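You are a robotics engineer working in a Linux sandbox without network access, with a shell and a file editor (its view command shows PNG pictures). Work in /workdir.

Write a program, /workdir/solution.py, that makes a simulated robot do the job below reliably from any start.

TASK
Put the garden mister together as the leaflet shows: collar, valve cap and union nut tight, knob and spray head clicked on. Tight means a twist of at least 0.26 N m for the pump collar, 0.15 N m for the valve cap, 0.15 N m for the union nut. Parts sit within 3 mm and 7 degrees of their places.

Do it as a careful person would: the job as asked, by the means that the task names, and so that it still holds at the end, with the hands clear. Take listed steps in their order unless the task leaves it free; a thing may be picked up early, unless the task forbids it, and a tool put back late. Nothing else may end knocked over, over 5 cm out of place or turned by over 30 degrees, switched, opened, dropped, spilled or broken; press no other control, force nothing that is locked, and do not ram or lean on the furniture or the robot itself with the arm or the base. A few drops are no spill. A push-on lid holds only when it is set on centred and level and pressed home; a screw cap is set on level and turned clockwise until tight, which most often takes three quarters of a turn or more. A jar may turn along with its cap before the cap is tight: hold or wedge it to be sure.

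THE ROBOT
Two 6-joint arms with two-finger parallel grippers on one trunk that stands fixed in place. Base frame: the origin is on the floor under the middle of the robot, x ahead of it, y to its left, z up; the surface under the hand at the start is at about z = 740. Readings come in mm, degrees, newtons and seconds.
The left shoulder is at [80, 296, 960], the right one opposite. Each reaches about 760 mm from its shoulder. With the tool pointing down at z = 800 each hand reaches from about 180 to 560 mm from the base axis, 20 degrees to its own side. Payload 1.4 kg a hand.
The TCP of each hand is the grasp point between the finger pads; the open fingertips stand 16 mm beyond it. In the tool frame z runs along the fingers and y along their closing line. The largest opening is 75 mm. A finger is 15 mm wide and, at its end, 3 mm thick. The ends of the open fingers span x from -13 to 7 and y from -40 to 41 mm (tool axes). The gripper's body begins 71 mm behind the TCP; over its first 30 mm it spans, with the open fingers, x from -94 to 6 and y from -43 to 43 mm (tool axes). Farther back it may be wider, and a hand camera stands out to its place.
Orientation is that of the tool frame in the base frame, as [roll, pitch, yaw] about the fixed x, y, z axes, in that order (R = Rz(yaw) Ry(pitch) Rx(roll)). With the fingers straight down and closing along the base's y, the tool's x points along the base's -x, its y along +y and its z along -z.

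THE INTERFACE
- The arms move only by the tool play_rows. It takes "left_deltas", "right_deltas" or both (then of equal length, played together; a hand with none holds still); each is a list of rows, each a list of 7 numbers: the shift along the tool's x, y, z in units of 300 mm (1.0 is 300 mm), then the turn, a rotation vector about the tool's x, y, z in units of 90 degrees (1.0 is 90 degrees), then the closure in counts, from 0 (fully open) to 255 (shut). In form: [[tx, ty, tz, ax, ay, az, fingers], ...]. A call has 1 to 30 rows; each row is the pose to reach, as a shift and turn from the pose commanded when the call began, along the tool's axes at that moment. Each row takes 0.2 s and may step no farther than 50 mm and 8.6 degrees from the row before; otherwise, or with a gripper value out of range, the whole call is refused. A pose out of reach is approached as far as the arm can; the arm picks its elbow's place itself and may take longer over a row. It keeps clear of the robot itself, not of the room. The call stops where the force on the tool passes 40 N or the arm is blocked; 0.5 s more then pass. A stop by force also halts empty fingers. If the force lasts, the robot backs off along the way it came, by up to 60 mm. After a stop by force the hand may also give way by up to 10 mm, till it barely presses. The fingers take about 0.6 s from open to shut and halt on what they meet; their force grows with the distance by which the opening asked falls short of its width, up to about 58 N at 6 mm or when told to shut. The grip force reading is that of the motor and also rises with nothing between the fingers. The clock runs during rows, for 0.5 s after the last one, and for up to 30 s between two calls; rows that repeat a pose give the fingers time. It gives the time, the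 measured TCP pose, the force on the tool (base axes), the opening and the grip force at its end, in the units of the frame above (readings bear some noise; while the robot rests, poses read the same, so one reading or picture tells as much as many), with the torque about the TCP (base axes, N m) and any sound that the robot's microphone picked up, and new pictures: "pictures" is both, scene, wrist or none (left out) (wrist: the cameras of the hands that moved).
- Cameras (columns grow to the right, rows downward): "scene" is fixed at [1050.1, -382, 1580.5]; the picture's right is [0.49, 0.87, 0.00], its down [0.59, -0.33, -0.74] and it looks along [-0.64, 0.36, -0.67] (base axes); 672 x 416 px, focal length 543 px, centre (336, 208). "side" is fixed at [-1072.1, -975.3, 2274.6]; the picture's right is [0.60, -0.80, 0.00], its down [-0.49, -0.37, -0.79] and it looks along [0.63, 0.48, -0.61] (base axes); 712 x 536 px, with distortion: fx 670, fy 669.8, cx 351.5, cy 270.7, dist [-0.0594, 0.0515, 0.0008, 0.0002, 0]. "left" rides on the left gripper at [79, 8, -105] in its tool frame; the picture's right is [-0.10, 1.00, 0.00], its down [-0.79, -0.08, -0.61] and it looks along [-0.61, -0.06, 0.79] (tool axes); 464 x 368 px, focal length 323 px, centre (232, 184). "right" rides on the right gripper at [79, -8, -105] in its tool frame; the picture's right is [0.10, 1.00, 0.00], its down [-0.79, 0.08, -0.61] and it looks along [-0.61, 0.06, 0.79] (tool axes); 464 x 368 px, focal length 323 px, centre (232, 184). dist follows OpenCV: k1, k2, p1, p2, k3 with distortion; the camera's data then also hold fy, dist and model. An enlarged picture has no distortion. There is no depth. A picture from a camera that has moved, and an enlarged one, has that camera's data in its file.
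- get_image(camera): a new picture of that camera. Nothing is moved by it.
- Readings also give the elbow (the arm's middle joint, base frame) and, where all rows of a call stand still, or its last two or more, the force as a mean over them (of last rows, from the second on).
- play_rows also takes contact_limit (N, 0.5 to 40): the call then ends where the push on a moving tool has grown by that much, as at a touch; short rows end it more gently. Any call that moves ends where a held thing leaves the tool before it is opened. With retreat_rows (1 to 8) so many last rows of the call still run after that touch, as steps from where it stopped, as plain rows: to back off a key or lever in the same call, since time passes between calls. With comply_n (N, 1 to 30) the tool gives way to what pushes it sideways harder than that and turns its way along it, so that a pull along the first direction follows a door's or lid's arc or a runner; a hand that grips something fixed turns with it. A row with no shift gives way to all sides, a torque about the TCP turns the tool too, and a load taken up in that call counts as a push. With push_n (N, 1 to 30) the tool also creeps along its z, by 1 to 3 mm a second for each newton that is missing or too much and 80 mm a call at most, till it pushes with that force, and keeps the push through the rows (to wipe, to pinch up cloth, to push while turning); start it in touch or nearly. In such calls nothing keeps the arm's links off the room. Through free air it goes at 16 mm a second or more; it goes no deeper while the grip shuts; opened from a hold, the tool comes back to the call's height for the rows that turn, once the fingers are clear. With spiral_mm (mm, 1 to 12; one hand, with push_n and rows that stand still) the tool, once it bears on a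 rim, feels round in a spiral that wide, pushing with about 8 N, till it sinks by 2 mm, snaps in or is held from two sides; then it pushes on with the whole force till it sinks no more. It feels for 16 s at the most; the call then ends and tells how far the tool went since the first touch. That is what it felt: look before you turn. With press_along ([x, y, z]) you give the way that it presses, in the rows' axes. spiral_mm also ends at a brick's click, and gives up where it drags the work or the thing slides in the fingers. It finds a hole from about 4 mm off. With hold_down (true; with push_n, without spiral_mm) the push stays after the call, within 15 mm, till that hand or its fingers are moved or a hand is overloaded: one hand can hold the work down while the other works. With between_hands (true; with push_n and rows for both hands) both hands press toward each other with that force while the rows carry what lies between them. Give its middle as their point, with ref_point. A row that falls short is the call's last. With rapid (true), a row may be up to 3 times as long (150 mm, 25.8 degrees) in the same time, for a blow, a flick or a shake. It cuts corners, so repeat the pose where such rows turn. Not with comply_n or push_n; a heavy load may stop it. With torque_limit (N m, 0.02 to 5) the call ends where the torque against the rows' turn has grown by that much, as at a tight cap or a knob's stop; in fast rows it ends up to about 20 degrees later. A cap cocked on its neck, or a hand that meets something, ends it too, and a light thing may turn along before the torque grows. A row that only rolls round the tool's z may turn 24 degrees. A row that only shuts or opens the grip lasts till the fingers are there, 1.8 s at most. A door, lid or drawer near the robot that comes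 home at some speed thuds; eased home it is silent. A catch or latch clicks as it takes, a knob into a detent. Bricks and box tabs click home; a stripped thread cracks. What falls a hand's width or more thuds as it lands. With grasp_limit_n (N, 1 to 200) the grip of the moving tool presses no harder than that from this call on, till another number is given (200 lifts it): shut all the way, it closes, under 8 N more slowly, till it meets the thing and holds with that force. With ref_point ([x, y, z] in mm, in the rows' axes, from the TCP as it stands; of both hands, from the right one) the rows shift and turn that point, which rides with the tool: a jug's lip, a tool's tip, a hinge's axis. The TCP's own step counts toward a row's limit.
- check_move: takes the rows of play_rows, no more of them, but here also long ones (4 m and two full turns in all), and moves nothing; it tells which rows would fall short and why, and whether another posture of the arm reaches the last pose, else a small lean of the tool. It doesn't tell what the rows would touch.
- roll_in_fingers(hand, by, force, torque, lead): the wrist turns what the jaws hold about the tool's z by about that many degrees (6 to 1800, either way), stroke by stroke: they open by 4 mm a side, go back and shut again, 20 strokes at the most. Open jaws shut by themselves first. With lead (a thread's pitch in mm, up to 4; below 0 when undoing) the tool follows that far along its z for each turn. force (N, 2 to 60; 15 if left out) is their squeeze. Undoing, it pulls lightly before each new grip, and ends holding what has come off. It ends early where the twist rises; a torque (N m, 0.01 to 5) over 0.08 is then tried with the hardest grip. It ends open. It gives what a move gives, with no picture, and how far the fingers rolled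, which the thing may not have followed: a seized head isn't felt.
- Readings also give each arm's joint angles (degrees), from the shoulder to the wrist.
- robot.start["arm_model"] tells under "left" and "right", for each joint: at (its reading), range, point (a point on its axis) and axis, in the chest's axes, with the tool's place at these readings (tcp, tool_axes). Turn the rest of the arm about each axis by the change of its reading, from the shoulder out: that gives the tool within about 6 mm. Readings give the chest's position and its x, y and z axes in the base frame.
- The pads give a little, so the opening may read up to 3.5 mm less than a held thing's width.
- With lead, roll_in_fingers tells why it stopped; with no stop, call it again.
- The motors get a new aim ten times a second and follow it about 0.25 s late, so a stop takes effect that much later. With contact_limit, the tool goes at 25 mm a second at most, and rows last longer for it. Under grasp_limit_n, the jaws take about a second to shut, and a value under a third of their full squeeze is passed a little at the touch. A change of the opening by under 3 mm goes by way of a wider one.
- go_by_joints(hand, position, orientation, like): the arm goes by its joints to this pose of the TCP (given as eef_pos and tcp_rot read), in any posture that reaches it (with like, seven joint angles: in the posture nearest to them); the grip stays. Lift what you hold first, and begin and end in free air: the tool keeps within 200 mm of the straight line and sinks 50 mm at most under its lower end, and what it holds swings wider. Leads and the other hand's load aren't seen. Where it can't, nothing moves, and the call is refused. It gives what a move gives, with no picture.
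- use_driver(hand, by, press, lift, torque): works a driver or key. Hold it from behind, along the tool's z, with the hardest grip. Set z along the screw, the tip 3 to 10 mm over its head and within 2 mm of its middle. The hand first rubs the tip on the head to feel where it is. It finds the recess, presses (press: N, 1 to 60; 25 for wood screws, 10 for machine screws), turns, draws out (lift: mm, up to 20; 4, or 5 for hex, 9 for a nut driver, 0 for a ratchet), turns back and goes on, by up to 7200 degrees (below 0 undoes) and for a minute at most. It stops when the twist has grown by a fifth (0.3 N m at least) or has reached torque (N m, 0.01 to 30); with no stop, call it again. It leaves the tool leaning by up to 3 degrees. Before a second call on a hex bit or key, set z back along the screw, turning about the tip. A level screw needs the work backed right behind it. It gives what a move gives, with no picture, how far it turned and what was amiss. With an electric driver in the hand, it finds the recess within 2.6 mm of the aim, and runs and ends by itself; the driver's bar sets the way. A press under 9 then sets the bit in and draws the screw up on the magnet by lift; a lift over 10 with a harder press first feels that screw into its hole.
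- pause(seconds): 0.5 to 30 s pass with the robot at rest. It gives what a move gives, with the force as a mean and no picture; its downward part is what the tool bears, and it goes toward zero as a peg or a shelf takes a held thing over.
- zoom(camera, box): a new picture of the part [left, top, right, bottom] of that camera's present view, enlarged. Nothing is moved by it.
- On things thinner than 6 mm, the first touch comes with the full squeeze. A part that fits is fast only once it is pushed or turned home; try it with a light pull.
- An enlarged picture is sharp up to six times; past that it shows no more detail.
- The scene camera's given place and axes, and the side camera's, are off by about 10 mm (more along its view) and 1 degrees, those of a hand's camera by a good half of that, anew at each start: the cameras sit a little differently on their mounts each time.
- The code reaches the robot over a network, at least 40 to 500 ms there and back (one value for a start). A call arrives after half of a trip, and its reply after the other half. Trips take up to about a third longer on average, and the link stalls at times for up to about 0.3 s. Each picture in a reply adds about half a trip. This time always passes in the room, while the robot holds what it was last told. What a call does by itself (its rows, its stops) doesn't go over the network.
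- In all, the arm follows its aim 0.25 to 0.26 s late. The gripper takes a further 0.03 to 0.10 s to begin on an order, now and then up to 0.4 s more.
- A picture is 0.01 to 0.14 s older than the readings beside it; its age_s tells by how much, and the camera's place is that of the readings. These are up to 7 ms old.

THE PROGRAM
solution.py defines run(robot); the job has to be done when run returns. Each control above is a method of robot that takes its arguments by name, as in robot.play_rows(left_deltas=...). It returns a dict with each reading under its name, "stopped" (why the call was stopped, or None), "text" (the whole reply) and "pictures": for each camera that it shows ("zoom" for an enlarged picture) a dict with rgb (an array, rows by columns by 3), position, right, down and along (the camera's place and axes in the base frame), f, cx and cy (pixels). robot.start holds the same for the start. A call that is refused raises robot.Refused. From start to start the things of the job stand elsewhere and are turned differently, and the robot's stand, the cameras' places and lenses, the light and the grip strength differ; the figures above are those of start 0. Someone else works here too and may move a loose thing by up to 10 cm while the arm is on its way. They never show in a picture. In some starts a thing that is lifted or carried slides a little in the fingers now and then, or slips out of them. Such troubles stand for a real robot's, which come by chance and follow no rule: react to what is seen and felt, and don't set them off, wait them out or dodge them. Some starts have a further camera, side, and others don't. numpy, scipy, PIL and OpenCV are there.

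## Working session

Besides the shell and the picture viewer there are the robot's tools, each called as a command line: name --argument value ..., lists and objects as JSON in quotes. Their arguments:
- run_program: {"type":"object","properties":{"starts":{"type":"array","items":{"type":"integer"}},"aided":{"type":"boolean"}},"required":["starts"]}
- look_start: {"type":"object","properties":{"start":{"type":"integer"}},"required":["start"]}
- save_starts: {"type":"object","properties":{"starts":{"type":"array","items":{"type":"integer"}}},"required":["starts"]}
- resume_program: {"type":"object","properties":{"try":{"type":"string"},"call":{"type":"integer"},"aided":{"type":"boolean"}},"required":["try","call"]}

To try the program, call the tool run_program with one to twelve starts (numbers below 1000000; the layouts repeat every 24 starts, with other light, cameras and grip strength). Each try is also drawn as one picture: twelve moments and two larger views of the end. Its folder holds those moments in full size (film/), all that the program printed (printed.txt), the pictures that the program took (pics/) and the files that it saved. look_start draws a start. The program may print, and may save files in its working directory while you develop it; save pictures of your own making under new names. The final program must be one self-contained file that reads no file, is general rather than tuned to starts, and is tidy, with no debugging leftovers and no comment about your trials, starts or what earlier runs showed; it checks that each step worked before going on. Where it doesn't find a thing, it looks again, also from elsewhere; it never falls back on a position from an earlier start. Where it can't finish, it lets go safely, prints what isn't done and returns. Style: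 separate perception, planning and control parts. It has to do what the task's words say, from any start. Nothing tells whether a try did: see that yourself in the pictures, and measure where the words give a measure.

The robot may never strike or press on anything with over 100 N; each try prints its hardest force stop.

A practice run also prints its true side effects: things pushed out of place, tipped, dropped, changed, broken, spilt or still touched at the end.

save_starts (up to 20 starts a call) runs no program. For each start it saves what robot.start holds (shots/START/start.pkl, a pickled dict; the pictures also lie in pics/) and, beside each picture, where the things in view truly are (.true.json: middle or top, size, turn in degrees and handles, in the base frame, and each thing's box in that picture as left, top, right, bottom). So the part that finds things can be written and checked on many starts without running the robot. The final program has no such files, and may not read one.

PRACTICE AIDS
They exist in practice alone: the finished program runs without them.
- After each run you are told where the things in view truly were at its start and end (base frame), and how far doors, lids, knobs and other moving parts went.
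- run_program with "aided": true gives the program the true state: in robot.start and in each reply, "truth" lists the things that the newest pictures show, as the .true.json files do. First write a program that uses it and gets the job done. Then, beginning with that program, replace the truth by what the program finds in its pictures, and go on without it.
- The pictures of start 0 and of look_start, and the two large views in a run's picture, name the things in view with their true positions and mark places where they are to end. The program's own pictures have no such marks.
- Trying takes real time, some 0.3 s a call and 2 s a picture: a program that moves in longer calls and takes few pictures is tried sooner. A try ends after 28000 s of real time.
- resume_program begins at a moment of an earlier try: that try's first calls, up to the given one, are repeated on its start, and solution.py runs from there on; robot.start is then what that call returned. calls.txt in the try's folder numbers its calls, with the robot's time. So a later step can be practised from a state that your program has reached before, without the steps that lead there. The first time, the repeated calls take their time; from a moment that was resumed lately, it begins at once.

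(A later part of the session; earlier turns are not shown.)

```bash
cd /workdir; cat src/c_arm.py src/d_vision.py
```

```text
# ======================================================================================
# Model of the arms and hands
# ======================================================================================

SHOULDER_OFFSET, UPPER_ARM, FOREARM, WRIST_LINK = 20.0, 264.0, 252.24, 74.0
ELBOW_STRAIGHT = 13.8 * DEG
WRIST_IN_TOOL = np.array([-44.02, 0.0, -166.25])
JOINT_LOW = np.array([-100, -70, 26, -86, -75, -114]) * DEG
JOINT_HIGH = np.array([100, 112, 168, 86, 75, 114]) * DEG
JOINT_STIFFNESS = np.array([250, 300, 230, 12, 11, 9]) * 1e3  # N mm / rad
FULL_OPENING = 75.0
PINCH = np.array([1.0, 0.0, 14.0])  # the point of the tool that the axis of a held part runs through

# Edges of a finger that its own camera sees against the background, as (x, distance from the pad, z).
FINGER_EDGES = ([(6.5, 2.72, 16), (6.5, 6.8, -7.5)], [(6.5, 0, 16), (-3.5, 0, 16), (-19, 0, 1.1)])
# Convex pieces of a finger, in the same terms.
FINGER_PIECES = (
    [(7, 0, 16.3), (7, 3, 16.3), (-4, 0, 16.3), (-4, 3, 16.3), (7, 0, -8), (7, 7.3, -8), (-29, 0, -8), (-29, 7.3, -8)],
    [(7, 0, -8), (7, 7.3, -8), (-29, 0, -8), (-29, 7.3, -8), (7, 0, -46), (7, 26, -46), (-50, 0, -23),
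     (-50, 15, -23), (-50, 0, -46), (-50, 26, -46)],
    [(-50, 0, -23), (-50, 15, -23), (-94, 0, -33), (-94, 20, -33), (-50, 0, -46), (-50, 26, -46), (-94, 0, -46),
     (-94, 26, -46)],
    box((-94, 7), (0, 26), (-46, -62)),
)
# Boxes of the rest of the hand: rails, motor and wrist, camera stalk.
HAND_BOXES = (((-94, 7), (-46, 46), (-92, -60)), ((-94, -10), (-34, 34), (-250, -92)), ((-10, 80), (-14, 14), (-128, -112)))
CAMERA_HOUSING = box((-16, 16), (-16, 16), (-32, 1))


def other(hand):
    return HANDS[hand == HANDS[0]]


def outward(hand):
    """The sign of y on that hand's side."""
    return 1.0 if hand == "left" else -1.0


def arm_base(hand):
    return np.array([60.0, 300.0 * outward(hand), 960.0])


def skeleton(hand, q):
    """Shoulder, elbow and the two ends of the wrist link, (..., 4, 3), for joint angles (..., 6)."""
    upper = q[..., 1]
    fore, link = upper + q[..., 2] - ELBOW_STRAIGHT, q[..., 1:4].sum(-1)
    angles = np.stack([np.full_like(upper, np.pi / 2), upper, fore, link], -1)[..., None]
    directions = np.sin(angles) * heading(q[..., :1]) + np.cos(angles) * UP
    return arm_base(hand) + np.cumsum(directions * [[SHOULDER_OFFSET], [UPPER_ARM], [FOREARM], [WRIST_LINK]], -2)


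def forward(hand, q):
    """Tool poses for joint angles (..., 6)."""
    R = about(2, q[..., 0]) @ about(1, q[..., 1:4].sum(-1) - np.pi) @ about(0, q[..., 4]) @ hand_rotation(q[..., 5], 0)
    return pose(skeleton(hand, q)[..., 3, :] - R @ WRIST_IN_TOOL, R)


def inverse(hand, T):
    """Joint angles for tool poses. Out of reach, the elbow comes out straight."""
    wrist = apply(T, WRIST_IN_TOOL) - arm_base(hand)
    swing = bearing(wrist)
    R = about(2, -swing) @ T[..., :3, :3]
    pitch = np.arctan2(R[..., 0, 2], -R[..., 2, 2])
    q5 = np.arcsin(np.clip(R[..., 1, 2], -1, 1))
    rest = about(0, -q5) @ about(1, pitch) @ R
    q6 = np.arctan2(-rest[..., 1, 0], -rest[..., 0, 0])
    out = np.hypot(wrist[..., 0], wrist[..., 1]) - SHOULDER_OFFSET - WRIST_LINK * np.sin(pitch)
    up = wrist[..., 2] + WRIST_LINK * np.cos(pitch)
    bend = np.arccos(np.clip((out ** 2 + up ** 2 - UPPER_ARM ** 2 - FOREARM ** 2) / (2 * UPPER_ARM * FOREARM), -1, 1))
    upper = np.arctan2(up, out) + np.arctan2(FOREARM * np.sin(bend), UPPER_ARM + FOREARM * np.cos(bend))
    q2, q3 = np.pi / 2 - upper, bend + ELBOW_STRAIGHT
    return np.stack([swing, q2, q3, wrap(np.pi - q2 - q3 - pitch), q5, q6], -1)


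def bent(hand, q, force):
    """The aims with which the soft joints, held at q, make the fingers push with a force."""
    pinch = apply(forward(hand, q[..., None, :] + 1e-5 * np.eye(7, 6)), PINCH)
    levers = (pinch[..., :6, :] - pinch[..., 6:, :]) / 1e-5
    return q + (levers * force[..., None, :]).sum(-1) / JOINT_STIFFNESS


def nominal_mount(hand):
    """The hand camera (right, down, along) in the tool frame."""
    s = outward(hand)
    axes = np.array([[-0.098 * s, 0.9952, 0], [-0.7871, -0.0774 * s, -0.612], [-0.6091, -0.06 * s, 0.7908]]).T
    return pose([79.4, 8 * s, -105], Rotation.from_matrix(axes).as_matrix())


def finger_points(points, side, opening):
    points = np.array(points, float)
    points[:, 1] = side * (points[:, 1] + opening / 2)
    return points


def hand_pieces(hand, opening):
    """Corner points of the convex pieces of a hand, in the tool frame, fingers first."""
    pieces = [finger_points(p, side, opening) for p in FINGER_PIECES for side in (-1, 1)]
    return pieces + [box(*ranges) for ranges in HAND_BOXES] + [apply(nominal_mount(hand), CAMERA_HOUSING)]


class ArmModel:
    """Turns the pose that the motors read into the true one, and back.

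    The errors are: six joint zeros, a shift of the base, the seat of the hand (shift, turn) and three sags.
    """

    ERROR_SPREAD = np.r_[np.array([1, 1.2, 1.2, 4, 2, 1.5]) * DEG, 18, 8, 6, [1.5] * 3, [0.4 * DEG] * 3, [0.5 * DEG] * 3]

    USUAL_ERRORS = np.zeros(18)

    def __init__(self, hand):
        self.hand = hand
        self.errors = self.USUAL_ERRORS
        self.mount = nominal_mount(hand)

    @staticmethod
    def _joint_errors(q, errors):
        fore = np.sin(q[..., 1] + q[..., 2] - ELBOW_STRAIGHT)
        loads = np.stack([np.sin(q[..., 1]) + 0.7 * fore - 1, fore - 1, np.sin(q[..., 1:4].sum(-1))], -1)
        return errors[:6] + (errors[15:] * loads) @ np.eye(6)[1:4]

    @staticmethod
    def _seat(errors):
        return pose(errors[9:12], rotation(errors[12:15]))

    def tool(self, q, errors=None):
        """The true tool pose at read joint angles."""
        e = self.errors if errors is None else errors
        return pose(e[6:9]) @ forward(self.hand, q + self._joint_errors(q, e)) @ self._seat(e)

    def joints(self, T):
        """The joint angles to be read when the tool is truly at T."""
        e = self.errors
        true = inverse(self.hand, pose(-e[6:9]) @ T @ invert(self._seat(e)))
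        return true - self._joint_errors(true - e[:6], e)

    def slack(self, T):
        """How far the joints stay from their limits at tool poses T; below zero where out of reach."""
        q = self.joints(T)
        miss = np.linalg.norm(self.tool(q)[..., :3, 3] - T[..., :3, 3], axis=-1)
        return np.where(miss < 0.5, np.minimum(q - JOINT_LOW, JOINT_HIGH - q).min(-1), -1.0)


# ======================================================================================
# Perception: fitting a model to the edges of a picture
# ======================================================================================
# A small motion of a body is a twist: three shifts, then three turns about its origin.

PICTURE_SIZE = np.array([464, 368])
EDGE_CONTRAST = 0.05


def spread(shift, turn, rise=None, spin=None):
    """A covariance of twists; `rise` and `spin` are along and about the vertical."""
    return np.diag(np.square([shift, shift, shift if rise is None else rise, turn, turn, turn if spin is None else spin]))


def moved(T, twist):
    return pose(T[:3, 3] + twist[:3], rotation(twist[3:]) @ T[:3, :3])


def twist_between(A, B):
    return np.concatenate([B[..., :3, 3] - A[..., :3, 3],
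                           rotation_vector(B[..., :3, :3] @ np.swapaxes(A[..., :3, :3], -1, -2))], -1)


def carry(source, goal):
    """The matrix that turns a twist about one point into the same motion as a twist about another."""
    out = np.eye(6)
    out[:3, 3:] = np.cross(np.eye(3), goal - source).T
    return out


def saturate(contrast, level=EDGE_CONTRAST):
    return contrast ** 2 / (contrast ** 2 + level ** 2)


def camera_pose(picture):
    axes = np.column_stack([picture[k] for k in ("right", "down", "along")])
    return pose(picture["position"], Rotation.from_matrix(axes).as_matrix())


class View:
    """A hand camera's picture, with the camera's best known pose and the bodies that may hide things in it."""

    def __init__(self, picture, hand, joints, camera, screens=()):
        self.hand, self.joints, self.camera, self.screens = hand, joints, camera, list(screens)
        self.f, self.centre = picture["f"], np.array([picture["cx"], picture["cy"]]) - 0.5
        self.picture = picture
        self.image = cv2.GaussianBlur(np.asarray(picture["rgb"], np.float32), (0, 0), 0.7)
        self.size = np.array(self.image.shape[1::-1])

    @property
    def eye(self):
        return self.camera[:3, 3]

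    def move_to(self, camera):
        """Corrects the camera's pose; the hands in the picture go along."""
        change = camera @ invert(self.camera)
        self.camera, self.screens = camera, [Body(body.pieces, change @ body.pose) for body in self.screens]

    def local(self, points):
        return (points - self.eye) @ self.camera[:3, :3]

    def project(self, points):
        local = self.local(points)
        return self.centre + self.f * local[..., :2] / np.maximum(local[..., 2:], 1.0)

    def rays(self, pixels):
        flat = (pixels - self.centre) / self.f
        return np.concatenate([flat, np.ones_like(flat[..., :1])], -1) @ self.camera[:3, :3].T

    def frames(self, pixels, margin=3):
        return ((pixels > margin) & (pixels < self.size - 1 - margin)).all(-1)

    def shows(self, points, screens=()):
        seen = self.frames(self.project(points))
        for body in [*self.screens, *screens]:
            if seen.any():
                seen[seen] = ~body.blocks(self.eye, points[seen])
        return seen

    def pixel_motion(self, points, origin):
        """How the pixels of points move with a twist about the origin: (n, 2, 6)."""
        local, axes = self.local(points), self.camera[:3, :3].T
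        shift = self.f / local[:, 2, None, None] * (axes[:2] - (local[:, :2] / local[:, 2:])[:, :, None] * axes[2])
        return np.concatenate([shift, np.cross((points - origin)[:, None], shift)], -1)

    def edges_across(self, pixels, normals, reach, count=4):
        """The offsets and strengths of the strongest edges along each normal."""
        steps = np.arange(-int(reach) - 2, int(reach) + 3.0)
        lines = pixels[:, None] + steps[:, None] * normals[:, None]
        along = normals[:, None, ::-1] * [1, -1]
        values = np.mean([cv2.remap(self.image, (lines + k * along).astype(np.float32), None, cv2.INTER_LINEAR,
                                    borderMode=cv2.BORDER_REPLICATE) for k in (-1.5, 0, 1.5)], 0)
        change = (values[:, 2:] - values[:, :-2]) / 2
        slope = np.linalg.norm(change, axis=-1)
        before, here, after = slope[:, :-2], slope[:, 1:-1], slope[:, 2:]
        peak = (here > before) & (here >= after)
        offsets = steps[2:-2] + peak * 0.5 * (before - after) / np.minimum(before - 2 * here + after, -1e-6)
        strengths = peak * saturate(np.linalg.norm(change / (values[:, 1:-1] + 25), axis=-1)[:, 1:-1])
        best = np.argsort(-strengths, 1)[:, :count]
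        return np.take_along_axis(offsets, best, 1), np.take_along_axis(strengths, best, 1)

    @cached_property
    def edge_maps(self):
        """For eight directions of the normal: how much of an edge there is at each pixel."""
        gx, gy = (cv2.Sobel(self.image, cv2.CV_32F, *order) / 8 / (self.image + 25) for order in ((1, 0), (0, 1)))
        xx, xy, yy = (gx * gx).sum(-1), (gx * gy).sum(-1), (gy * gy).sum(-1)
        maps = []
        for angle in np.arange(8) * np.pi / 8:
            c, s = float(np.cos(angle)), float(np.sin(angle))
            across = c * c * xx + 2 * c * s * xy + s * s * yy
            maps.append(across / (across + 4 * (xx + yy - across) + EDGE_CONTRAST ** 2))
        return maps

    def widened_edge_maps(self, width):
        kernel = np.ones((int(width) | 1,) * 2, np.uint8)
        return np.stack([cv2.GaussianBlur(cv2.dilate(m, kernel), (0, 0), 0.35 * width) for m in self.edge_maps])


def direction_bins(tangents):
    return np.round(np.arctan2(tangents[..., 0], -tangents[..., 1]) / (np.pi / 8)).astype(int) % 8


@dataclass
class Sighting:
    """A body's fitted pose, and what the picture alone says about twists from there."""

    view: View
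    pose: np.ndarray
    information: np.ndarray
    pull: np.ndarray
    quality: float
    share: float
    points: np.ndarray
    matches: np.ndarray


def visible_outline(view, body, screens, spacing):
    depth = max(view.local(body.pose[:3, 3])[2], 80)
    points, tangents = body.outline(view.eye, spacing * depth / view.f)
    seen = view.shows(points, screens)
    motion = view.pixel_motion(points[seen], body.pose[:3, 3])
    tangents = unit(np.einsum("nij,nj->ni", motion[..., :3], tangents[seen]) + 1e-9)
    return points[seen], tangents, motion, seen.mean()


def coarse_twists(view, body, prior, screens, count=3):
    """The best few twists on a grid over the ways in which the prior lets the outline move most."""
    points, tangents, motion, _ = visible_outline(view, body, screens, 6)
    if len(points) < 12:
        return [], 0
    keep = np.linspace(0, len(points) - 1, min(len(points), 120)).astype(int)
    points, tangents, motion = points[keep], tangents[keep], motion[keep]
    root = np.linalg.cholesky(prior)
    across = np.einsum("ni,nij->nj", tangents[:, ::-1] * [1, -1], motion) @ root
    _, sizes, modes = np.linalg.svd(across / np.sqrt(len(points)), full_matrices=False)
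    step = 1.5
    while np.prod(2 * np.floor(3 * sizes / step) + 1) > 12000:
        step *= 1.2
    axes = [np.arange(-np.floor(3 * s / step), np.floor(3 * s / step) + 1) * step / max(s, 1e-6) for s in sizes]
    grid = np.stack(np.meshgrid(*axes), -1).reshape(-1, 6)
    grid = grid[(grid ** 2).sum(1) < 13]
    twists = grid @ modes @ root.T
    origin = body.pose[:3, 3]
    places = view.project(apply(pose(origin + twists[:, :3], rotation(twists[:, 3:])), points - origin))
    places = np.clip(places + 0.5, 0, view.size - 1).astype(int)
    scores = view.widened_edge_maps(1.6 * step)[direction_bins(tangents), places[..., 1], places[..., 0]].mean(1)
    scores -= 0.005 * (grid ** 2).sum(1)
    found = []
    while len(found) < count and scores.max() > 0:
        best = scores.argmax()
        found.append(twists[best])
        scores[np.linalg.norm((grid - grid[best]) * sizes, axis=1) < 2.1 * step] = 0
    return found, step


def refine(view, body, prior, screens, twist, blur):
    """Draws the outline onto the edges near it, with ever less tolerance."""
    stiffness = invert(prior)
    for tolerance in np.geomspace(max(blur, 1.5), 0.8, 5):
        T = moved(body.pose, twist)
        points, tangents, motion, share = visible_outline(view, Body(body.pieces, T), screens, 4)
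        if len(points) < 15:
            return None
        normals = tangents[:, ::-1] * [1, -1]
        offsets, strengths = view.edges_across(view.project(points), normals, 3 * tolerance + 1)
        J, change = np.einsum("ni,nij->nj", normals, motion), np.zeros(6)
        for _ in range(3):
            match = strengths * np.exp(-0.5 * ((offsets - (J @ change)[:, None]) / tolerance) ** 2)
            weights = match / (match.sum(1, keepdims=True) + 0.3) / tolerance ** 2 / max(3, len(J) / 40)
            information, pull = (J.T * weights.sum(1)) @ J, J.T @ (weights * offsets).sum(1)
            change = np.linalg.solve(information + stiffness, pull - stiffness @ twist)
        twist = twist + change
    quality = match.max(1).mean() - 0.004 * twist @ stiffness @ twist
    return Sighting(view, moved(body.pose, twist), information, pull - information @ change, quality, share, points, match.max(1))


def sight(view, body, prior, screens=()):
    """Finds a body near its expected pose; `prior` is the covariance of its twist from there."""
    twists, step = coarse_twists(view, body, prior, screens)
    found = [refine(view, body, prior, screens, twist, 1.3 * step) for twist in twists]
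    return max(filter(None, found), key=lambda s: s.quality, default=None)


def convincing(seen, kind):
    """Whether a sighting is good. Of the mister, each port in view has to fit, though its black parts show faintly."""
    if not seen or kind is not TANK:
        return bool(seen) and seen.quality > 0.45 * kind.clarity and seen.share > 0.2
    along = apply(invert(seen.pose), seen.points)[:, 0]
    ports = [matches.mean() for port in PORTS if len(matches := seen.matches[abs(along - port) < 33]) > 20]
    return seen.quality > 0.36 and len(ports) > 1 and min(ports) > 0.27


@lru_cache(maxsize=200)
def hand_blocks(hand, opening):
    return [(Block(piece, 0.8), pose()) for piece in hand_pieces(hand, opening)[:-2]]


def hand_body(hand, opening, T):
    return Body(hand_blocks(hand, round(2 * opening) / 2), T)


def fuse(T, prior, sightings):
    """The pose and its covariance, from an expected pose and sightings of it."""
    covariance = invert(invert(prior) + sum(s.information for s in sightings))
    return moved(T, covariance @ sum(s.information @ twist_between(T, s.pose) + s.pull for s in sightings)), covariance


def fit_mount(views, opening):
    """The camera's pose on the hand, from views of the open fingers whose camera is given in the tool frame."""
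    lever = carry(views[0].eye, np.zeros(3))
    prior = lever @ spread(6, 0.5 * DEG) @ lever.T
    edges = [(Wire(finger_points(edge, side, opening)), pose()) for edge in FINGER_EDGES for side in (-1, 1)]
    best = []
    for guess in filter(None, [sight(view, Body(edges, pose()), prior) for view in views]):
        found = [refine(view, Body(edges, guess.pose), spread(1, 0.3 * DEG), (), np.zeros(6), 2) for view in views]
        best = max(best, [s for s in found if s and s.quality > 0.5], key=lambda ss: sum(s.quality for s in ss))
    if len(best) < 2:
        raise Trouble("the fingers do not show in the hand's camera")
    return invert(fuse(pose(), prior, best)[0]) @ views[0].camera
```

```bash
cd /workdir; cat src/e_detect.py src/f_scene.py
```

```text
# ======================================================================================
# Perception: finding parts that stand on the table
# ======================================================================================

WORK_AREA = np.array([[230, -680], [900, 680]])
COLOURS = ("red", "orange", "brass", "green", "white", "black", "steel")


def foot_level(kind):
    """The tank stands on the table, a loose part either there or in a tray."""
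    return TABLE_Z if kind is TANK else (TABLE_Z + TRAY_Z) / 2


def ramp(value, zero, one):
    return np.clip((value - zero) / (one - zero), 0, 1)


def colour_maps(view):
    """For each colour, how well each pixel fits it."""
    red, green, blue = np.log(view.image + 8).transpose(2, 0, 1)
    warm, cool = red - green, blue - green
    light = np.maximum(np.maximum(red, green), blue)
    around = cv2.medianBlur(np.uint8(light * 45), 61) / np.float32(45)
    neutral = ramp(abs(warm - 0.05), 0.4, 0.2) * ramp(abs(cool + 0.03), 0.4, 0.22)
    glitter = np.sqrt(cv2.GaussianBlur((light - cv2.GaussianBlur(light, (0, 0), 2)) ** 2, (0, 0), 2))
    return np.stack([
        ramp(warm, 0.35, 0.7) * ramp(cool, -0.7, -0.4),
        ramp(cool, -0.45, -0.8) * ramp(warm, -0.05, 0.1),
        ramp(cool - 0.3 * warm, -0.15, -0.55) * ramp(warm, -0.3, -0.1),
        ramp(warm + 1.5 * cool, -0.25, -0.6) * ramp(warm, -0.15, -0.35),
        neutral * ramp(light - around, -0.7, -0.2),
        ramp(light - around, -0.05, -0.45) * ramp(abs(warm), 0.55, 0.3) * ramp(abs(cool), 0.55, 0.3),
        ramp(glitter, 0.04, 0.14) * ramp(warm, 0.5, 0.25) * ramp(cool, -0.5, -0.25)])


@lru_cache(maxsize=None)
def template(kind, elevation_deg):
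    """Points on the edges, on the faces and around a part's round shape, as seen from +x at that elevation."""
    elevation = elevation_deg * DEG
    eye = kind.centre + 350 * np.array([np.cos(elevation), 0, np.sin(elevation)])
    body = Body([(kind.shape, pose())], pose())
    points, tangents = body.outline(eye, 2)
    keep = np.linspace(0, len(points) - 1, 70).astype(int)
    angles = (np.arange(8) + 0.5) * np.pi / 4
    spots = np.concatenate([r * heading(angles) + z * UP for r, z, _ in kind.colours])
    colours = np.repeat([COLOURS.index(c) for _, _, c in kind.colours], len(angles))
    seen = ~body.blocks(eye, spots)
    aside = unit(np.cross(tangents, eye - points))
    around = np.concatenate([points + side * 6 * aside for side in (-1, 1)])
    for shift in (0, 4, -4):
        around = around[~body.blocks(eye, 2 * (around + shift * unit(around - kind.centre)) - eye)]
    around = around[np.linspace(0, len(around) - 1, 24).astype(int)]
    return points[keep], tangents[keep], spots[seen], colours[seen], around


class Finder:
    """Scores places on the table by how well a part there would explain a picture's edges and colours."""

    def __init__(self, view):
        self.view, self.colours, self.edges = view, colour_maps(view), view.widened_edge_maps(3)
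        self.clutter = self.edges.mean(0, keepdims=True)
        pixels = np.stack(np.meshgrid(*(np.arange(1.0, n, 2) for n in view.size)), -1)
        self.pixels = pixels.reshape(-1, 2)
        coarse = pixels[1::2, 1::2]
        clear = view.shows(view.eye + 260 * view.rays(coarse.reshape(-1, 2))).reshape(coarse.shape[:2])
        self.clear = cv2.resize(np.uint8(clear), tuple(view.size), interpolation=cv2.INTER_NEAREST)

    def mean(self, maps, layers, pixels):
        """Mean of the maps over each row of pixels; what cannot be seen counts for a little less."""
        x, y = np.moveaxis(np.clip(pixels + 0.5, 0, self.view.size - 1).astype(int), -1, 0)
        clear = self.clear[y, x]
        return (maps[layers, y, x] * clear).sum(-1) / np.maximum(clear.sum(-1), 0.8 * clear.shape[-1])

    def score(self, kind, feet):
        view, scores = self.view, np.zeros(len(feet))
        to_eye = unit(view.eye - feet - kind.centre)
        poses = pose(feet, about(2, bearing(to_eye)))
        elevations = np.rint(np.arcsin(to_eye[:, 2]) / DEG / 8).astype(int) * 8
        for elevation in np.unique(elevations):
            points, tangents, spots, colours, around = template(kind, elevation)
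            group = np.flatnonzero(elevations == elevation)
            colour = self.mean(self.colours, colours, view.project(apply(poses[group], spots)))
            group, colour = group[colour > 0.3], colour[colour > 0.3]
            pixels, ahead = (view.project(apply(poses[group], p)) for p in (points, points + tangents))
            edges = self.mean(self.edges, direction_bins(ahead - pixels), pixels)
            pixels = view.project(apply(poses[group], around))
            if kind.colours[0][2] != "white":
                colour -= 0.6 * self.mean(self.colours, colours[0], pixels)
            scores[group] = np.sqrt(np.maximum(colour, 0)) * (edges - 0.5 * self.mean(self.clutter, 0, pixels))
        return scores

    def best_turn(self, kind, foot):
        """The pose and score of a part that is not round, turned so that its extras and marks fit best."""
        view = self.view
        poses = pose(foot, about(2, np.arange(0, 360, 3) * DEG))
        spots = np.array([m[:3] for m in kind.marks], float)
        colours = np.array([COLOURS.index(m[3]) for m in kind.marks])
        scores = sum(self.mean(self.colours, c, view.project(apply(poses, spots[colours == c])))
                     for c in np.unique(colours)) / 4
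        for i in np.flatnonzero(scores > 0.5 * scores.max()):
            points, tangents = Body(kind.extras, poses[i]).outline(view.eye, 5)
            pixels = view.project(points)
            scores[i] += self.mean(self.edges, direction_bins(view.project(points + tangents) - pixels), pixels)
        return poses[scores.argmax()], scores.max()

    def find(self, kind, near=None, within=np.inf, count=3):
        """The best places as (score, pose)."""
        view, foot_z = self.view, foot_level(kind)
        rays = view.rays(self.pixels)
        depth = (foot_z + kind.centre[2] - view.eye[2]) / np.minimum(rays[:, 2], -1e-3)
        feet = view.eye + depth[:, None] * rays - kind.centre
        keep = (depth > 60) & (depth < 650) & ((feet[:, :2] > WORK_AREA[0]) & (feet[:, :2] < WORK_AREA[1])).all(1)
        if near is not None:
            keep &= np.linalg.norm(feet[:, :2] - near[:2], axis=1) < within
        feet = feet[keep]
        scores, found = self.score(kind, feet), []
        while len(found) < count and scores.max(initial=0) > 0.2:
            score, foot = scores.max(), feet[scores.argmax()]
            T, turn_score = self.best_turn(kind, foot) if kind.marks else (pose(foot), score)
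            found.append((np.sqrt(score * turn_score), T))
            scores[np.linalg.norm(feet - foot, axis=1) < 2 * kind.radius] = 0
        return sorted(found, key=lambda f: -f[0])


TRAY_SIZE, TRAY_RIM_Z = np.array([330.0, 260.0]), 753.0
LEAFLET_WIDTH = 420.0
LEAFLET = Block([(x, side * LEAFLET_WIDTH / 2, z) for side in (-1, 1) for x, z in ((0, 0), (185, 236), (185, 0))])


def find_furniture(finders, tank):
    """Poses of the two trays and of the leaflet's lower edge, from where the table's blue is covered."""
    cell = 3.0
    x, y = np.meshgrid(np.arange(100, 1000, cell), np.arange(-780, 780, cell), indexing="ij")
    ground = np.stack([x, y, np.full_like(x, 747)], -1)
    blueness = {hand: np.full(x.shape, np.nan) for hand in HANDS}
    for finder in finders:
        view = finder.view
        pixels = view.project(ground).astype(np.float32)
        seen = (cv2.remap(finder.clear, pixels, None, cv2.INTER_NEAREST) > 0) & (unit(view.eye - ground)[..., 2] > 0.45)
        colour = np.log(cv2.remap(view.image, pixels, None, cv2.INTER_LINEAR) + 8)
        blueness[view.hand][seen] = np.fmax(blueness[view.hand], colour[..., 2] - colour[..., 0])[seen]
    covered = np.fmin(*(2 * ramp(b - np.nanpercentile(b[(x > 330) & (abs(y) < 560)], 70), -0.15, -0.4) - 1
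                        for b in blueness.values()))
    covered = np.nan_to_num(covered).astype(np.float32)

    def best_place(half_size, allowed, open_back=False):
        found = []
        offsets = np.stack(np.meshgrid(*[np.arange(-85, 86) * cell] * 2, indexing="ij"), -1)
        for yaw in np.arange(-16, 17) * DEG:
            local = offsets @ about(2, yaw)[:2, :2]
            outside = (abs(local) - half_size).max(-1)
            kernel = -np.sign(outside) * (abs(outside) < 18) * (local[..., 0] < (0 if open_back else np.inf))
            scores = np.where(allowed, cv2.filter2D(covered, -1, np.float32(kernel), borderType=cv2.BORDER_CONSTANT), -1e9)
            found.append((scores.max(), pose([x.flat[scores.argmax()], y.flat[scores.argmax()], TABLE_Z], about(2, yaw))))
        return max(found, key=lambda f: f[0])[1]

    trays = [best_place(TRAY_SIZE / 2, (side * (y - tank[1]) > 150) & (x < 700)) for side in (1, -1)]
    leaflet = best_place([50, LEAFLET_WIDTH / 2], (x > tank[0] + 130) & (abs(y - tank[1]) < 200), open_back=True)
    return trays, leaflet @ pose([-50, 0, 0])


# ======================================================================================
# Perception: the map of the parts, and the arms' errors that go with it
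# ======================================================================================


@dataclass(eq=False)
class Landmark:
    """An upright part at one place: x, y, z of its foot and its turn."""

    kind: Kind
    state: np.ndarray

    @property
    def pose(self):
        return pose(self.state[:3], about(2, self.state[3]))

    @property
    def body(self):
        return self.kind.body(self.pose)


class Measurement:
    """A sighting in the camera's own axes, with weights that allow for the play in the arm."""

    def __init__(self, landmark, sighting):
        view = sighting.view
        self.landmark, self.hand, self.joints = landmark, view.hand, view.joints
        self.pose = invert(view.camera) @ sighting.pose
        to_camera = np.kron(np.eye(2), view.camera[:3, :3].T)
        covariance = invert(sighting.information + invert(spread(100, 1)))
        self.offset = to_camera @ covariance @ sighting.pull
        ray = self.pose[:3, 3]
        play = spread(0.7 + 0.002 * np.linalg.norm(ray), 0.5 * DEG)
        play[:3, :3] += 0.008 ** 2 * np.outer(ray, ray)
        self.weights = invert(np.linalg.cholesky(to_camera @ covariance @ to_camera.T + play))


class Scene:
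    """Where the loose parts stand. Every sighting also sharpens the models of the arms."""

    def __init__(self):
        self.arms = {hand: ArmModel(hand) for hand in HANDS}
        self.standing = {}
        self.measurements = []
        self.trays, self.socket_tray, self.leaflet = [], None, None
        self.fitted = {}
        self.lost_at = None
        self.arm_margin = 16.0  # the gap to keep between the arms; it grows where the robot wants more

    def floor(self, point):
        """The height of the table or tray under a point."""
        return TRAY_Z if any((abs(apply(invert(T), point[:3])[:2]) < TRAY_SIZE / 2).all() for T in self.trays) else TABLE_Z

    def on_the_table(self, points, margin):
        """Whether points are sure to be over the table, which reaches at least from tray to tray."""
        corners = np.concatenate([apply(T, box(*np.outer(TRAY_SIZE, [-0.5, 0.5]), [0])) for T in self.trays])
        sides = ConvexHull(corners[:, :2]).equations
        return (points[..., :2] @ sides[:, :2].T + sides[:, 2]).max(-1) < -margin

    def place(self, kind, T):
        self.standing[kind] = Landmark(kind, np.append(T[:3, 3], bearing(T[:3, 0]) if kind.marks else 0))

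    @property
    def tank(self):
        return self.standing[TANK].pose

    def poses(self):
        """All parts that are not in a hand, by kind."""
        return {**{kind: mark.pose for kind, mark in self.standing.items()},
                **{kind: self.tank @ seat for kind, seat in self.fitted.items()}}

    def mister(self, without=None):
        """The tank with what has been fitted to it."""
        return Body(TANK.body(pose()).pieces + [(shape, seat @ T) for kind, seat in self.fitted.items() if kind is not without
                                                for shape, T in kind.body(pose()).pieces], self.tank)

    def top_ring(self, port, below=np.inf):
        """Points, in the tank's axes, just around the highest rim at a port."""
        shapes = [(kind.shape, seat[2, 3]) for kind, seat in self.fitted.items() if abs(seat[0, 3] - port) < 5]
        rims = np.concatenate([shape.profile + [0, height] for shape, height in shapes + [(PORTS[port], 0)]])
        rims = rims[rims[:, 1] < below]
        top = rims[:, 1].max()
        return [port, 0, top + 0.5] + rims[rims[:, 1] > top - 2, 0].max() * heading(np.arange(12) * np.pi / 6)

    def forget(self, kind):
        """Drops a part from the map, with the measurements that may not have been of it."""
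        mark = self.standing.pop(kind, None)
        self.measurements = [m for m in self.measurements if m.landmark is not mark]

    def note(self, kind, sighting):
        self.measurements.append(Measurement(self.standing[kind], sighting))

    def camera(self, hand, joints):
        return self.arms[hand].tool(joints) @ self.arms[hand].mount

    def solve(self, rounds=4, views=()):
        """Adjusts the arms' errors and the landmarks to all measurements, giving outliers little weight."""
        data = self.measurements
        marks = list(dict.fromkeys(m.landmark for m in data))
        mark_of = np.array([marks.index(m.landmark) for m in data])
        hand_of = np.array([HANDS.index(m.hand) for m in data])
        joints, seen, offsets, weights = (np.array([getattr(m, key) for m in data])
                                          for key in ("joints", "pose", "offset", "weights"))
        errors, states = np.array([self.arms[h].errors for h in HANDS]), np.array([m.state for m in marks])
        spreads = [[50, 50, 0.6 if self.trays or m.kind is TANK else 2.2, 0.2 if m.kind.marks else 1e-4] for m in marks]
        stiffness = np.concatenate([ArmModel.ERROR_SPREAD] * 2 + spreads) ** -2.0
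        floors = np.array([self.floor(m.state) if self.trays else foot_level(m.kind) for m in marks])

        def residuals(errors, states):
            cameras = np.empty((len(data), 4, 4))
            for i, arm in enumerate(self.arms.values()):
                cameras[hand_of == i] = arm.tool(joints[hand_of == i], errors[i]) @ arm.mount
            expected = invert(cameras) @ pose(states[:, :3], about(2, states[:, 3]))[mark_of]
            return np.einsum("nij,nj->ni", weights, twist_between(seen, expected) - offsets)

        for _ in range(rounds):
            r, rows = residuals(errors, states), np.arange(len(data))
            J = np.zeros((len(data), 6, len(stiffness)))
            for i, nudge in enumerate(np.eye(errors.shape[1]) * 1e-5):
                J[rows, :, hand_of * len(nudge) + i] = (residuals(errors + nudge, states) - r) * 1e5
            for i, nudge in enumerate(np.eye(4) * 1e-5):
                J[rows, :, errors.size + mark_of * 4 + i] = (residuals(errors, states + nudge) - r) * 1e5
            misfit = (r ** 2).sum(1)
            trust = np.repeat(1 / (1 + misfit / max(9, 2 * np.median(misfit))), 6)
            J = J.reshape(len(trust), -1)
            off = np.concatenate([(errors - ArmModel.USUAL_ERRORS).ravel(), np.outer(states[:, 2] - floors, [0, 0, 1, 0]).ravel()])
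            step = np.linalg.solve((J.T * trust) @ J + np.diag(stiffness), -J.T @ (trust * r.ravel()) - stiffness * off)
            errors = errors + step[:errors.size].reshape(errors.shape)
            states = states + step[errors.size:].reshape(states.shape)
        for arm, e in zip(self.arms.values(), errors):
            arm.errors = e
        for mark, state in zip(marks, states):
            mark.state = state
        for view in views:
            view.move_to(self.camera(view.hand, view.joints))


def picture_prior(view, kind, T, doubt):
    """The covariance of a pose that was read off this picture, with the camera's pose in doubt by that angle."""
    centre = apply(T, kind.centre)
    ray = centre - view.eye
    prior = spread(0.004 * np.linalg.norm(ray), doubt, spin=4 * DEG if kind.marks else 1e-3)
    prior[:3, :3] += (0.01 + 0.6 * doubt) ** 2 * np.outer(ray, ray)
    lever = carry(centre, T[:3, 3])
    return lever @ prior @ lever.T


class Hint:
    """A place where one picture suggests a part. It follows the picture's camera when that is corrected."""

    def __init__(self, kind, score, view, T):
        self.kind, self.score, self.view, self.local = kind, score, view, invert(view.camera) @ T

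    @property
    def pose(self):
        kind, eye, T = self.kind, self.view.eye, self.view.camera @ self.local
        ray = apply(T, kind.centre) - eye
        centre = eye + ray * (foot_level(kind) + kind.centre[2] - eye[2]) / ray[2]
        return pose(centre - kind.centre, about(2, bearing(T[:3, 0]) if kind.marks else 0))


def hints_in(finder, kinds):
    return [Hint(kind, score, finder.view, T) for kind in kinds for score, T in finder.find(kind) if score > 0.3]


def unexplained(hints, body, footprint=None):
    """The hints that neither lie behind a body nor stand within the footprint of its points."""
    middles = [apply(hint.pose, hint.kind.centre) for hint in hints]
    return [hint for hint, middle in zip(hints, middles) if not body.blocks(hint.view.eye, middle[None])[0]
            and (footprint is None or np.linalg.norm((footprint - middle)[:, :2], axis=1).min() > 7)]


def likeliest(hints, radius):
    """The hint that most speaks for. The spring glints like many things, so it comes last."""
    feet = np.array([hint.pose[:3, 3] for hint in hints])
    kinds, views = (np.array([id(getattr(hint, key)) for hint in hints]) for key in ("kind", "view"))
    ranges = np.linalg.norm(feet - [hint.view.eye for hint in hints], axis=1)
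    weights = np.array([max(hint.score - (0.5 if hint.kind is TANK else 0.3), 0.01) ** 2 * (0.05 if hint.kind is SPRING else 1)
                        for hint in hints]) * ramp(ranges, 850, 200).clip(0.02)
    agree = (np.linalg.norm(feet - feet[:, None], axis=-1) < radius) & (kinds == kinds[:, None])
    return hints[(sum((agree * weights)[:, views == view].max(1) for view in np.unique(views)) + weights).argmax()]


def left_open(hints, kind, T):
    """The hints that still count once a part is known to be at T."""
    return unexplained([hint for hint in hints if hint.kind is not kind], kind.body(T), apply(T, kind.cloud))


def note_everywhere(scene, kind, finders, radius, doubt):
    """Notes a placed part in all pictures that show it."""
    for finder in finders:
        for score, T in finder.find(kind, scene.standing[kind].state, radius, 1):
            if score > (0.6 if kind is TANK else 0.35 + 0.003 * radius):
                seen = sight(finder.view, kind.body(T), picture_prior(finder.view, kind, T, doubt))
                if seen and seen.quality > 0.4:
                    scene.note(kind, seen)


def calibrate(scene, finders, hints):
    """Fits the arms' errors to the likeliest places of the parts, and finds the furniture."""
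    for radius, doubt in ((45, 3 * DEG), (18, 1 * DEG)):
        scene.standing, scene.measurements, rest = {}, [], hints
        while rest:
            best = likeliest(rest, radius)
            scene.place(best.kind, best.pose)
            note_everywhere(scene, best.kind, finders, radius, doubt)
            rest = left_open(rest, best.kind, best.pose)
        if TANK not in scene.standing or len(scene.measurements) < 8:
            raise Trouble("too few parts show in the pictures")
        scene.solve(10, [finder.view for finder in finders])
        scene.trays, scene.leaflet = find_furniture(finders, scene.standing[TANK].state)
        hints = unexplained(hints, Body([(LEAFLET, pose())], scene.leaflet))
    scene.socket_tray = scene.trays[1]


GRIP_DOUBT = np.r_[2, 0.4, 2, np.array([0.7, 3, 0.7]) * DEG]  # of a part in the fingers, as a twist in the tool's axes
SLIDE_DOUBT = np.r_[5, 1.5, 5, np.array([5, 12, 9]) * DEG]


class Alignment:
    """How a held part truly lies to a spot on the mister.

    The unknowns are three twists: of the holding arm and of the watching arm about the spot, and of the part in the
    fingers about its foot. Each camera ties the held part to the mister across its line of sight.
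    """

    def __init__(self, hand, spot, kind, grip):
        self.hand, self.spot, self.kind, self.first_grip = hand, spot, kind, grip
        to_part = np.kron(np.eye(2), grip[:3, :3].T) @ carry(PINCH, grip[:3, 3])
        in_fingers = to_part @ np.diag(np.square(GRIP_DOUBT)) @ to_part.T
        in_fingers[5, 5] += (3 * DEG if kind.marks else 0) ** 2
        self.doubts = [spread(3.5, 0.4 * DEG, 2, 1.2 * DEG)] * 2 + [in_fingers]
        self.state, self.covariance = np.zeros(18), np.zeros((18, 18))
        self.loosen(1, 1, 1)

    def loosen(self, *shares):
        """Goes on from what is known now, with these shares of the first doubt added to the three twists."""
        self.covariance = self.covariance + block_diag(*(share ** 2 * doubt for share, doubt in zip(shares, self.doubts)))
        self.prior, self.evidence = invert(self.covariance) @ np.column_stack([np.eye(18), self.state]), {}

    def effect(self, hand, tool=None):
        """How the unknowns move the mister in a hand's picture; given the holding tool's pose, the held part."""
        effect = np.kron([[-1.0, 0, 0] if hand == self.hand else [0, -1.0, 0]], np.eye(6))
        if tool is not None:
            T = tool @ self.grip
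            effect[:, :6] += np.eye(6)
            effect[:, 12:] = carry(T[:3, 3], self.spot) @ np.kron(np.eye(2), T[:3, :3])
        return effect

    def doubt(self, tool):
        """How unsure the part's place over the spot is, in the worst direction."""
        effect = (self.effect(self.hand, tool) - self.effect(self.hand))[:2]
        return np.sqrt(np.linalg.eigvalsh(effect @ self.covariance @ effect.T).max())

    def motion(self, twist):
        return moved(pose(self.spot), twist) @ pose(-self.spot)

    @property
    def grip(self):
        return self.first_grip @ moved(pose(), self.state[12:])

    def part(self, tool):
        """Where the held part is when the arm's model has the tool at that pose."""
        return self.motion(self.state[:6]) @ tool @ self.grip

    def tool_for(self, T):
        """The opposite: the tool pose that brings the held part to T."""
        return invert(self.motion(self.state[:6])) @ T @ invert(self.grip)

    def seen_by(self, hand):
        """What carries a true pose to where that hand's camera sees it."""
        return invert(self.motion(self.state[:6] if hand == self.hand else self.state[6:12]))

    def take_in(self, label, view, mister, tool):
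        """Sights the mister and the held part in a view; a later view with the same label replaces it.

        Returns how well each of the two was seen, which is 0 if not at all.
        """
        found = []
        for of_part in (False, True):
            bodies = [Body(body.pieces, self.seen_by(view.hand) @ body.pose) for body in (mister, self.kind.body(self.part(tool)))]
            effect, body = self.effect(view.hand, tool if of_part else None), bodies.pop(of_part).about(self.spot)
            seen = sight(view, body, 1.5 * effect @ self.covariance @ effect.T + spread(0.8, 0.3 * DEG), bodies)
            found.append(seen.quality if seen and seen.quality > (0.38 * self.kind.clarity if of_part else 0.33) else 0)
            self.evidence.pop((label, view.hand, of_part), None)
            if found[-1]:
                covariance, ray = invert(seen.information + invert(spread(100, 1))), self.spot - view.eye
                twist = effect @ self.state + twist_between(body.pose, seen.pose) + covariance @ seen.pull
                covariance = covariance + spread(0.12 + 70 / view.f, 0.4 * DEG) + block_diag(np.outer(ray, ray) * 1e-4, 0, 0, 0)
                self.evidence[label, view.hand, of_part] = effect.T @ invert(covariance) @ np.column_stack([effect, twist])
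            total = sum(self.evidence.values(), self.prior)
            self.covariance = invert(total[:, :18])
            self.state = self.covariance @ total[:, 18]
        return found
```

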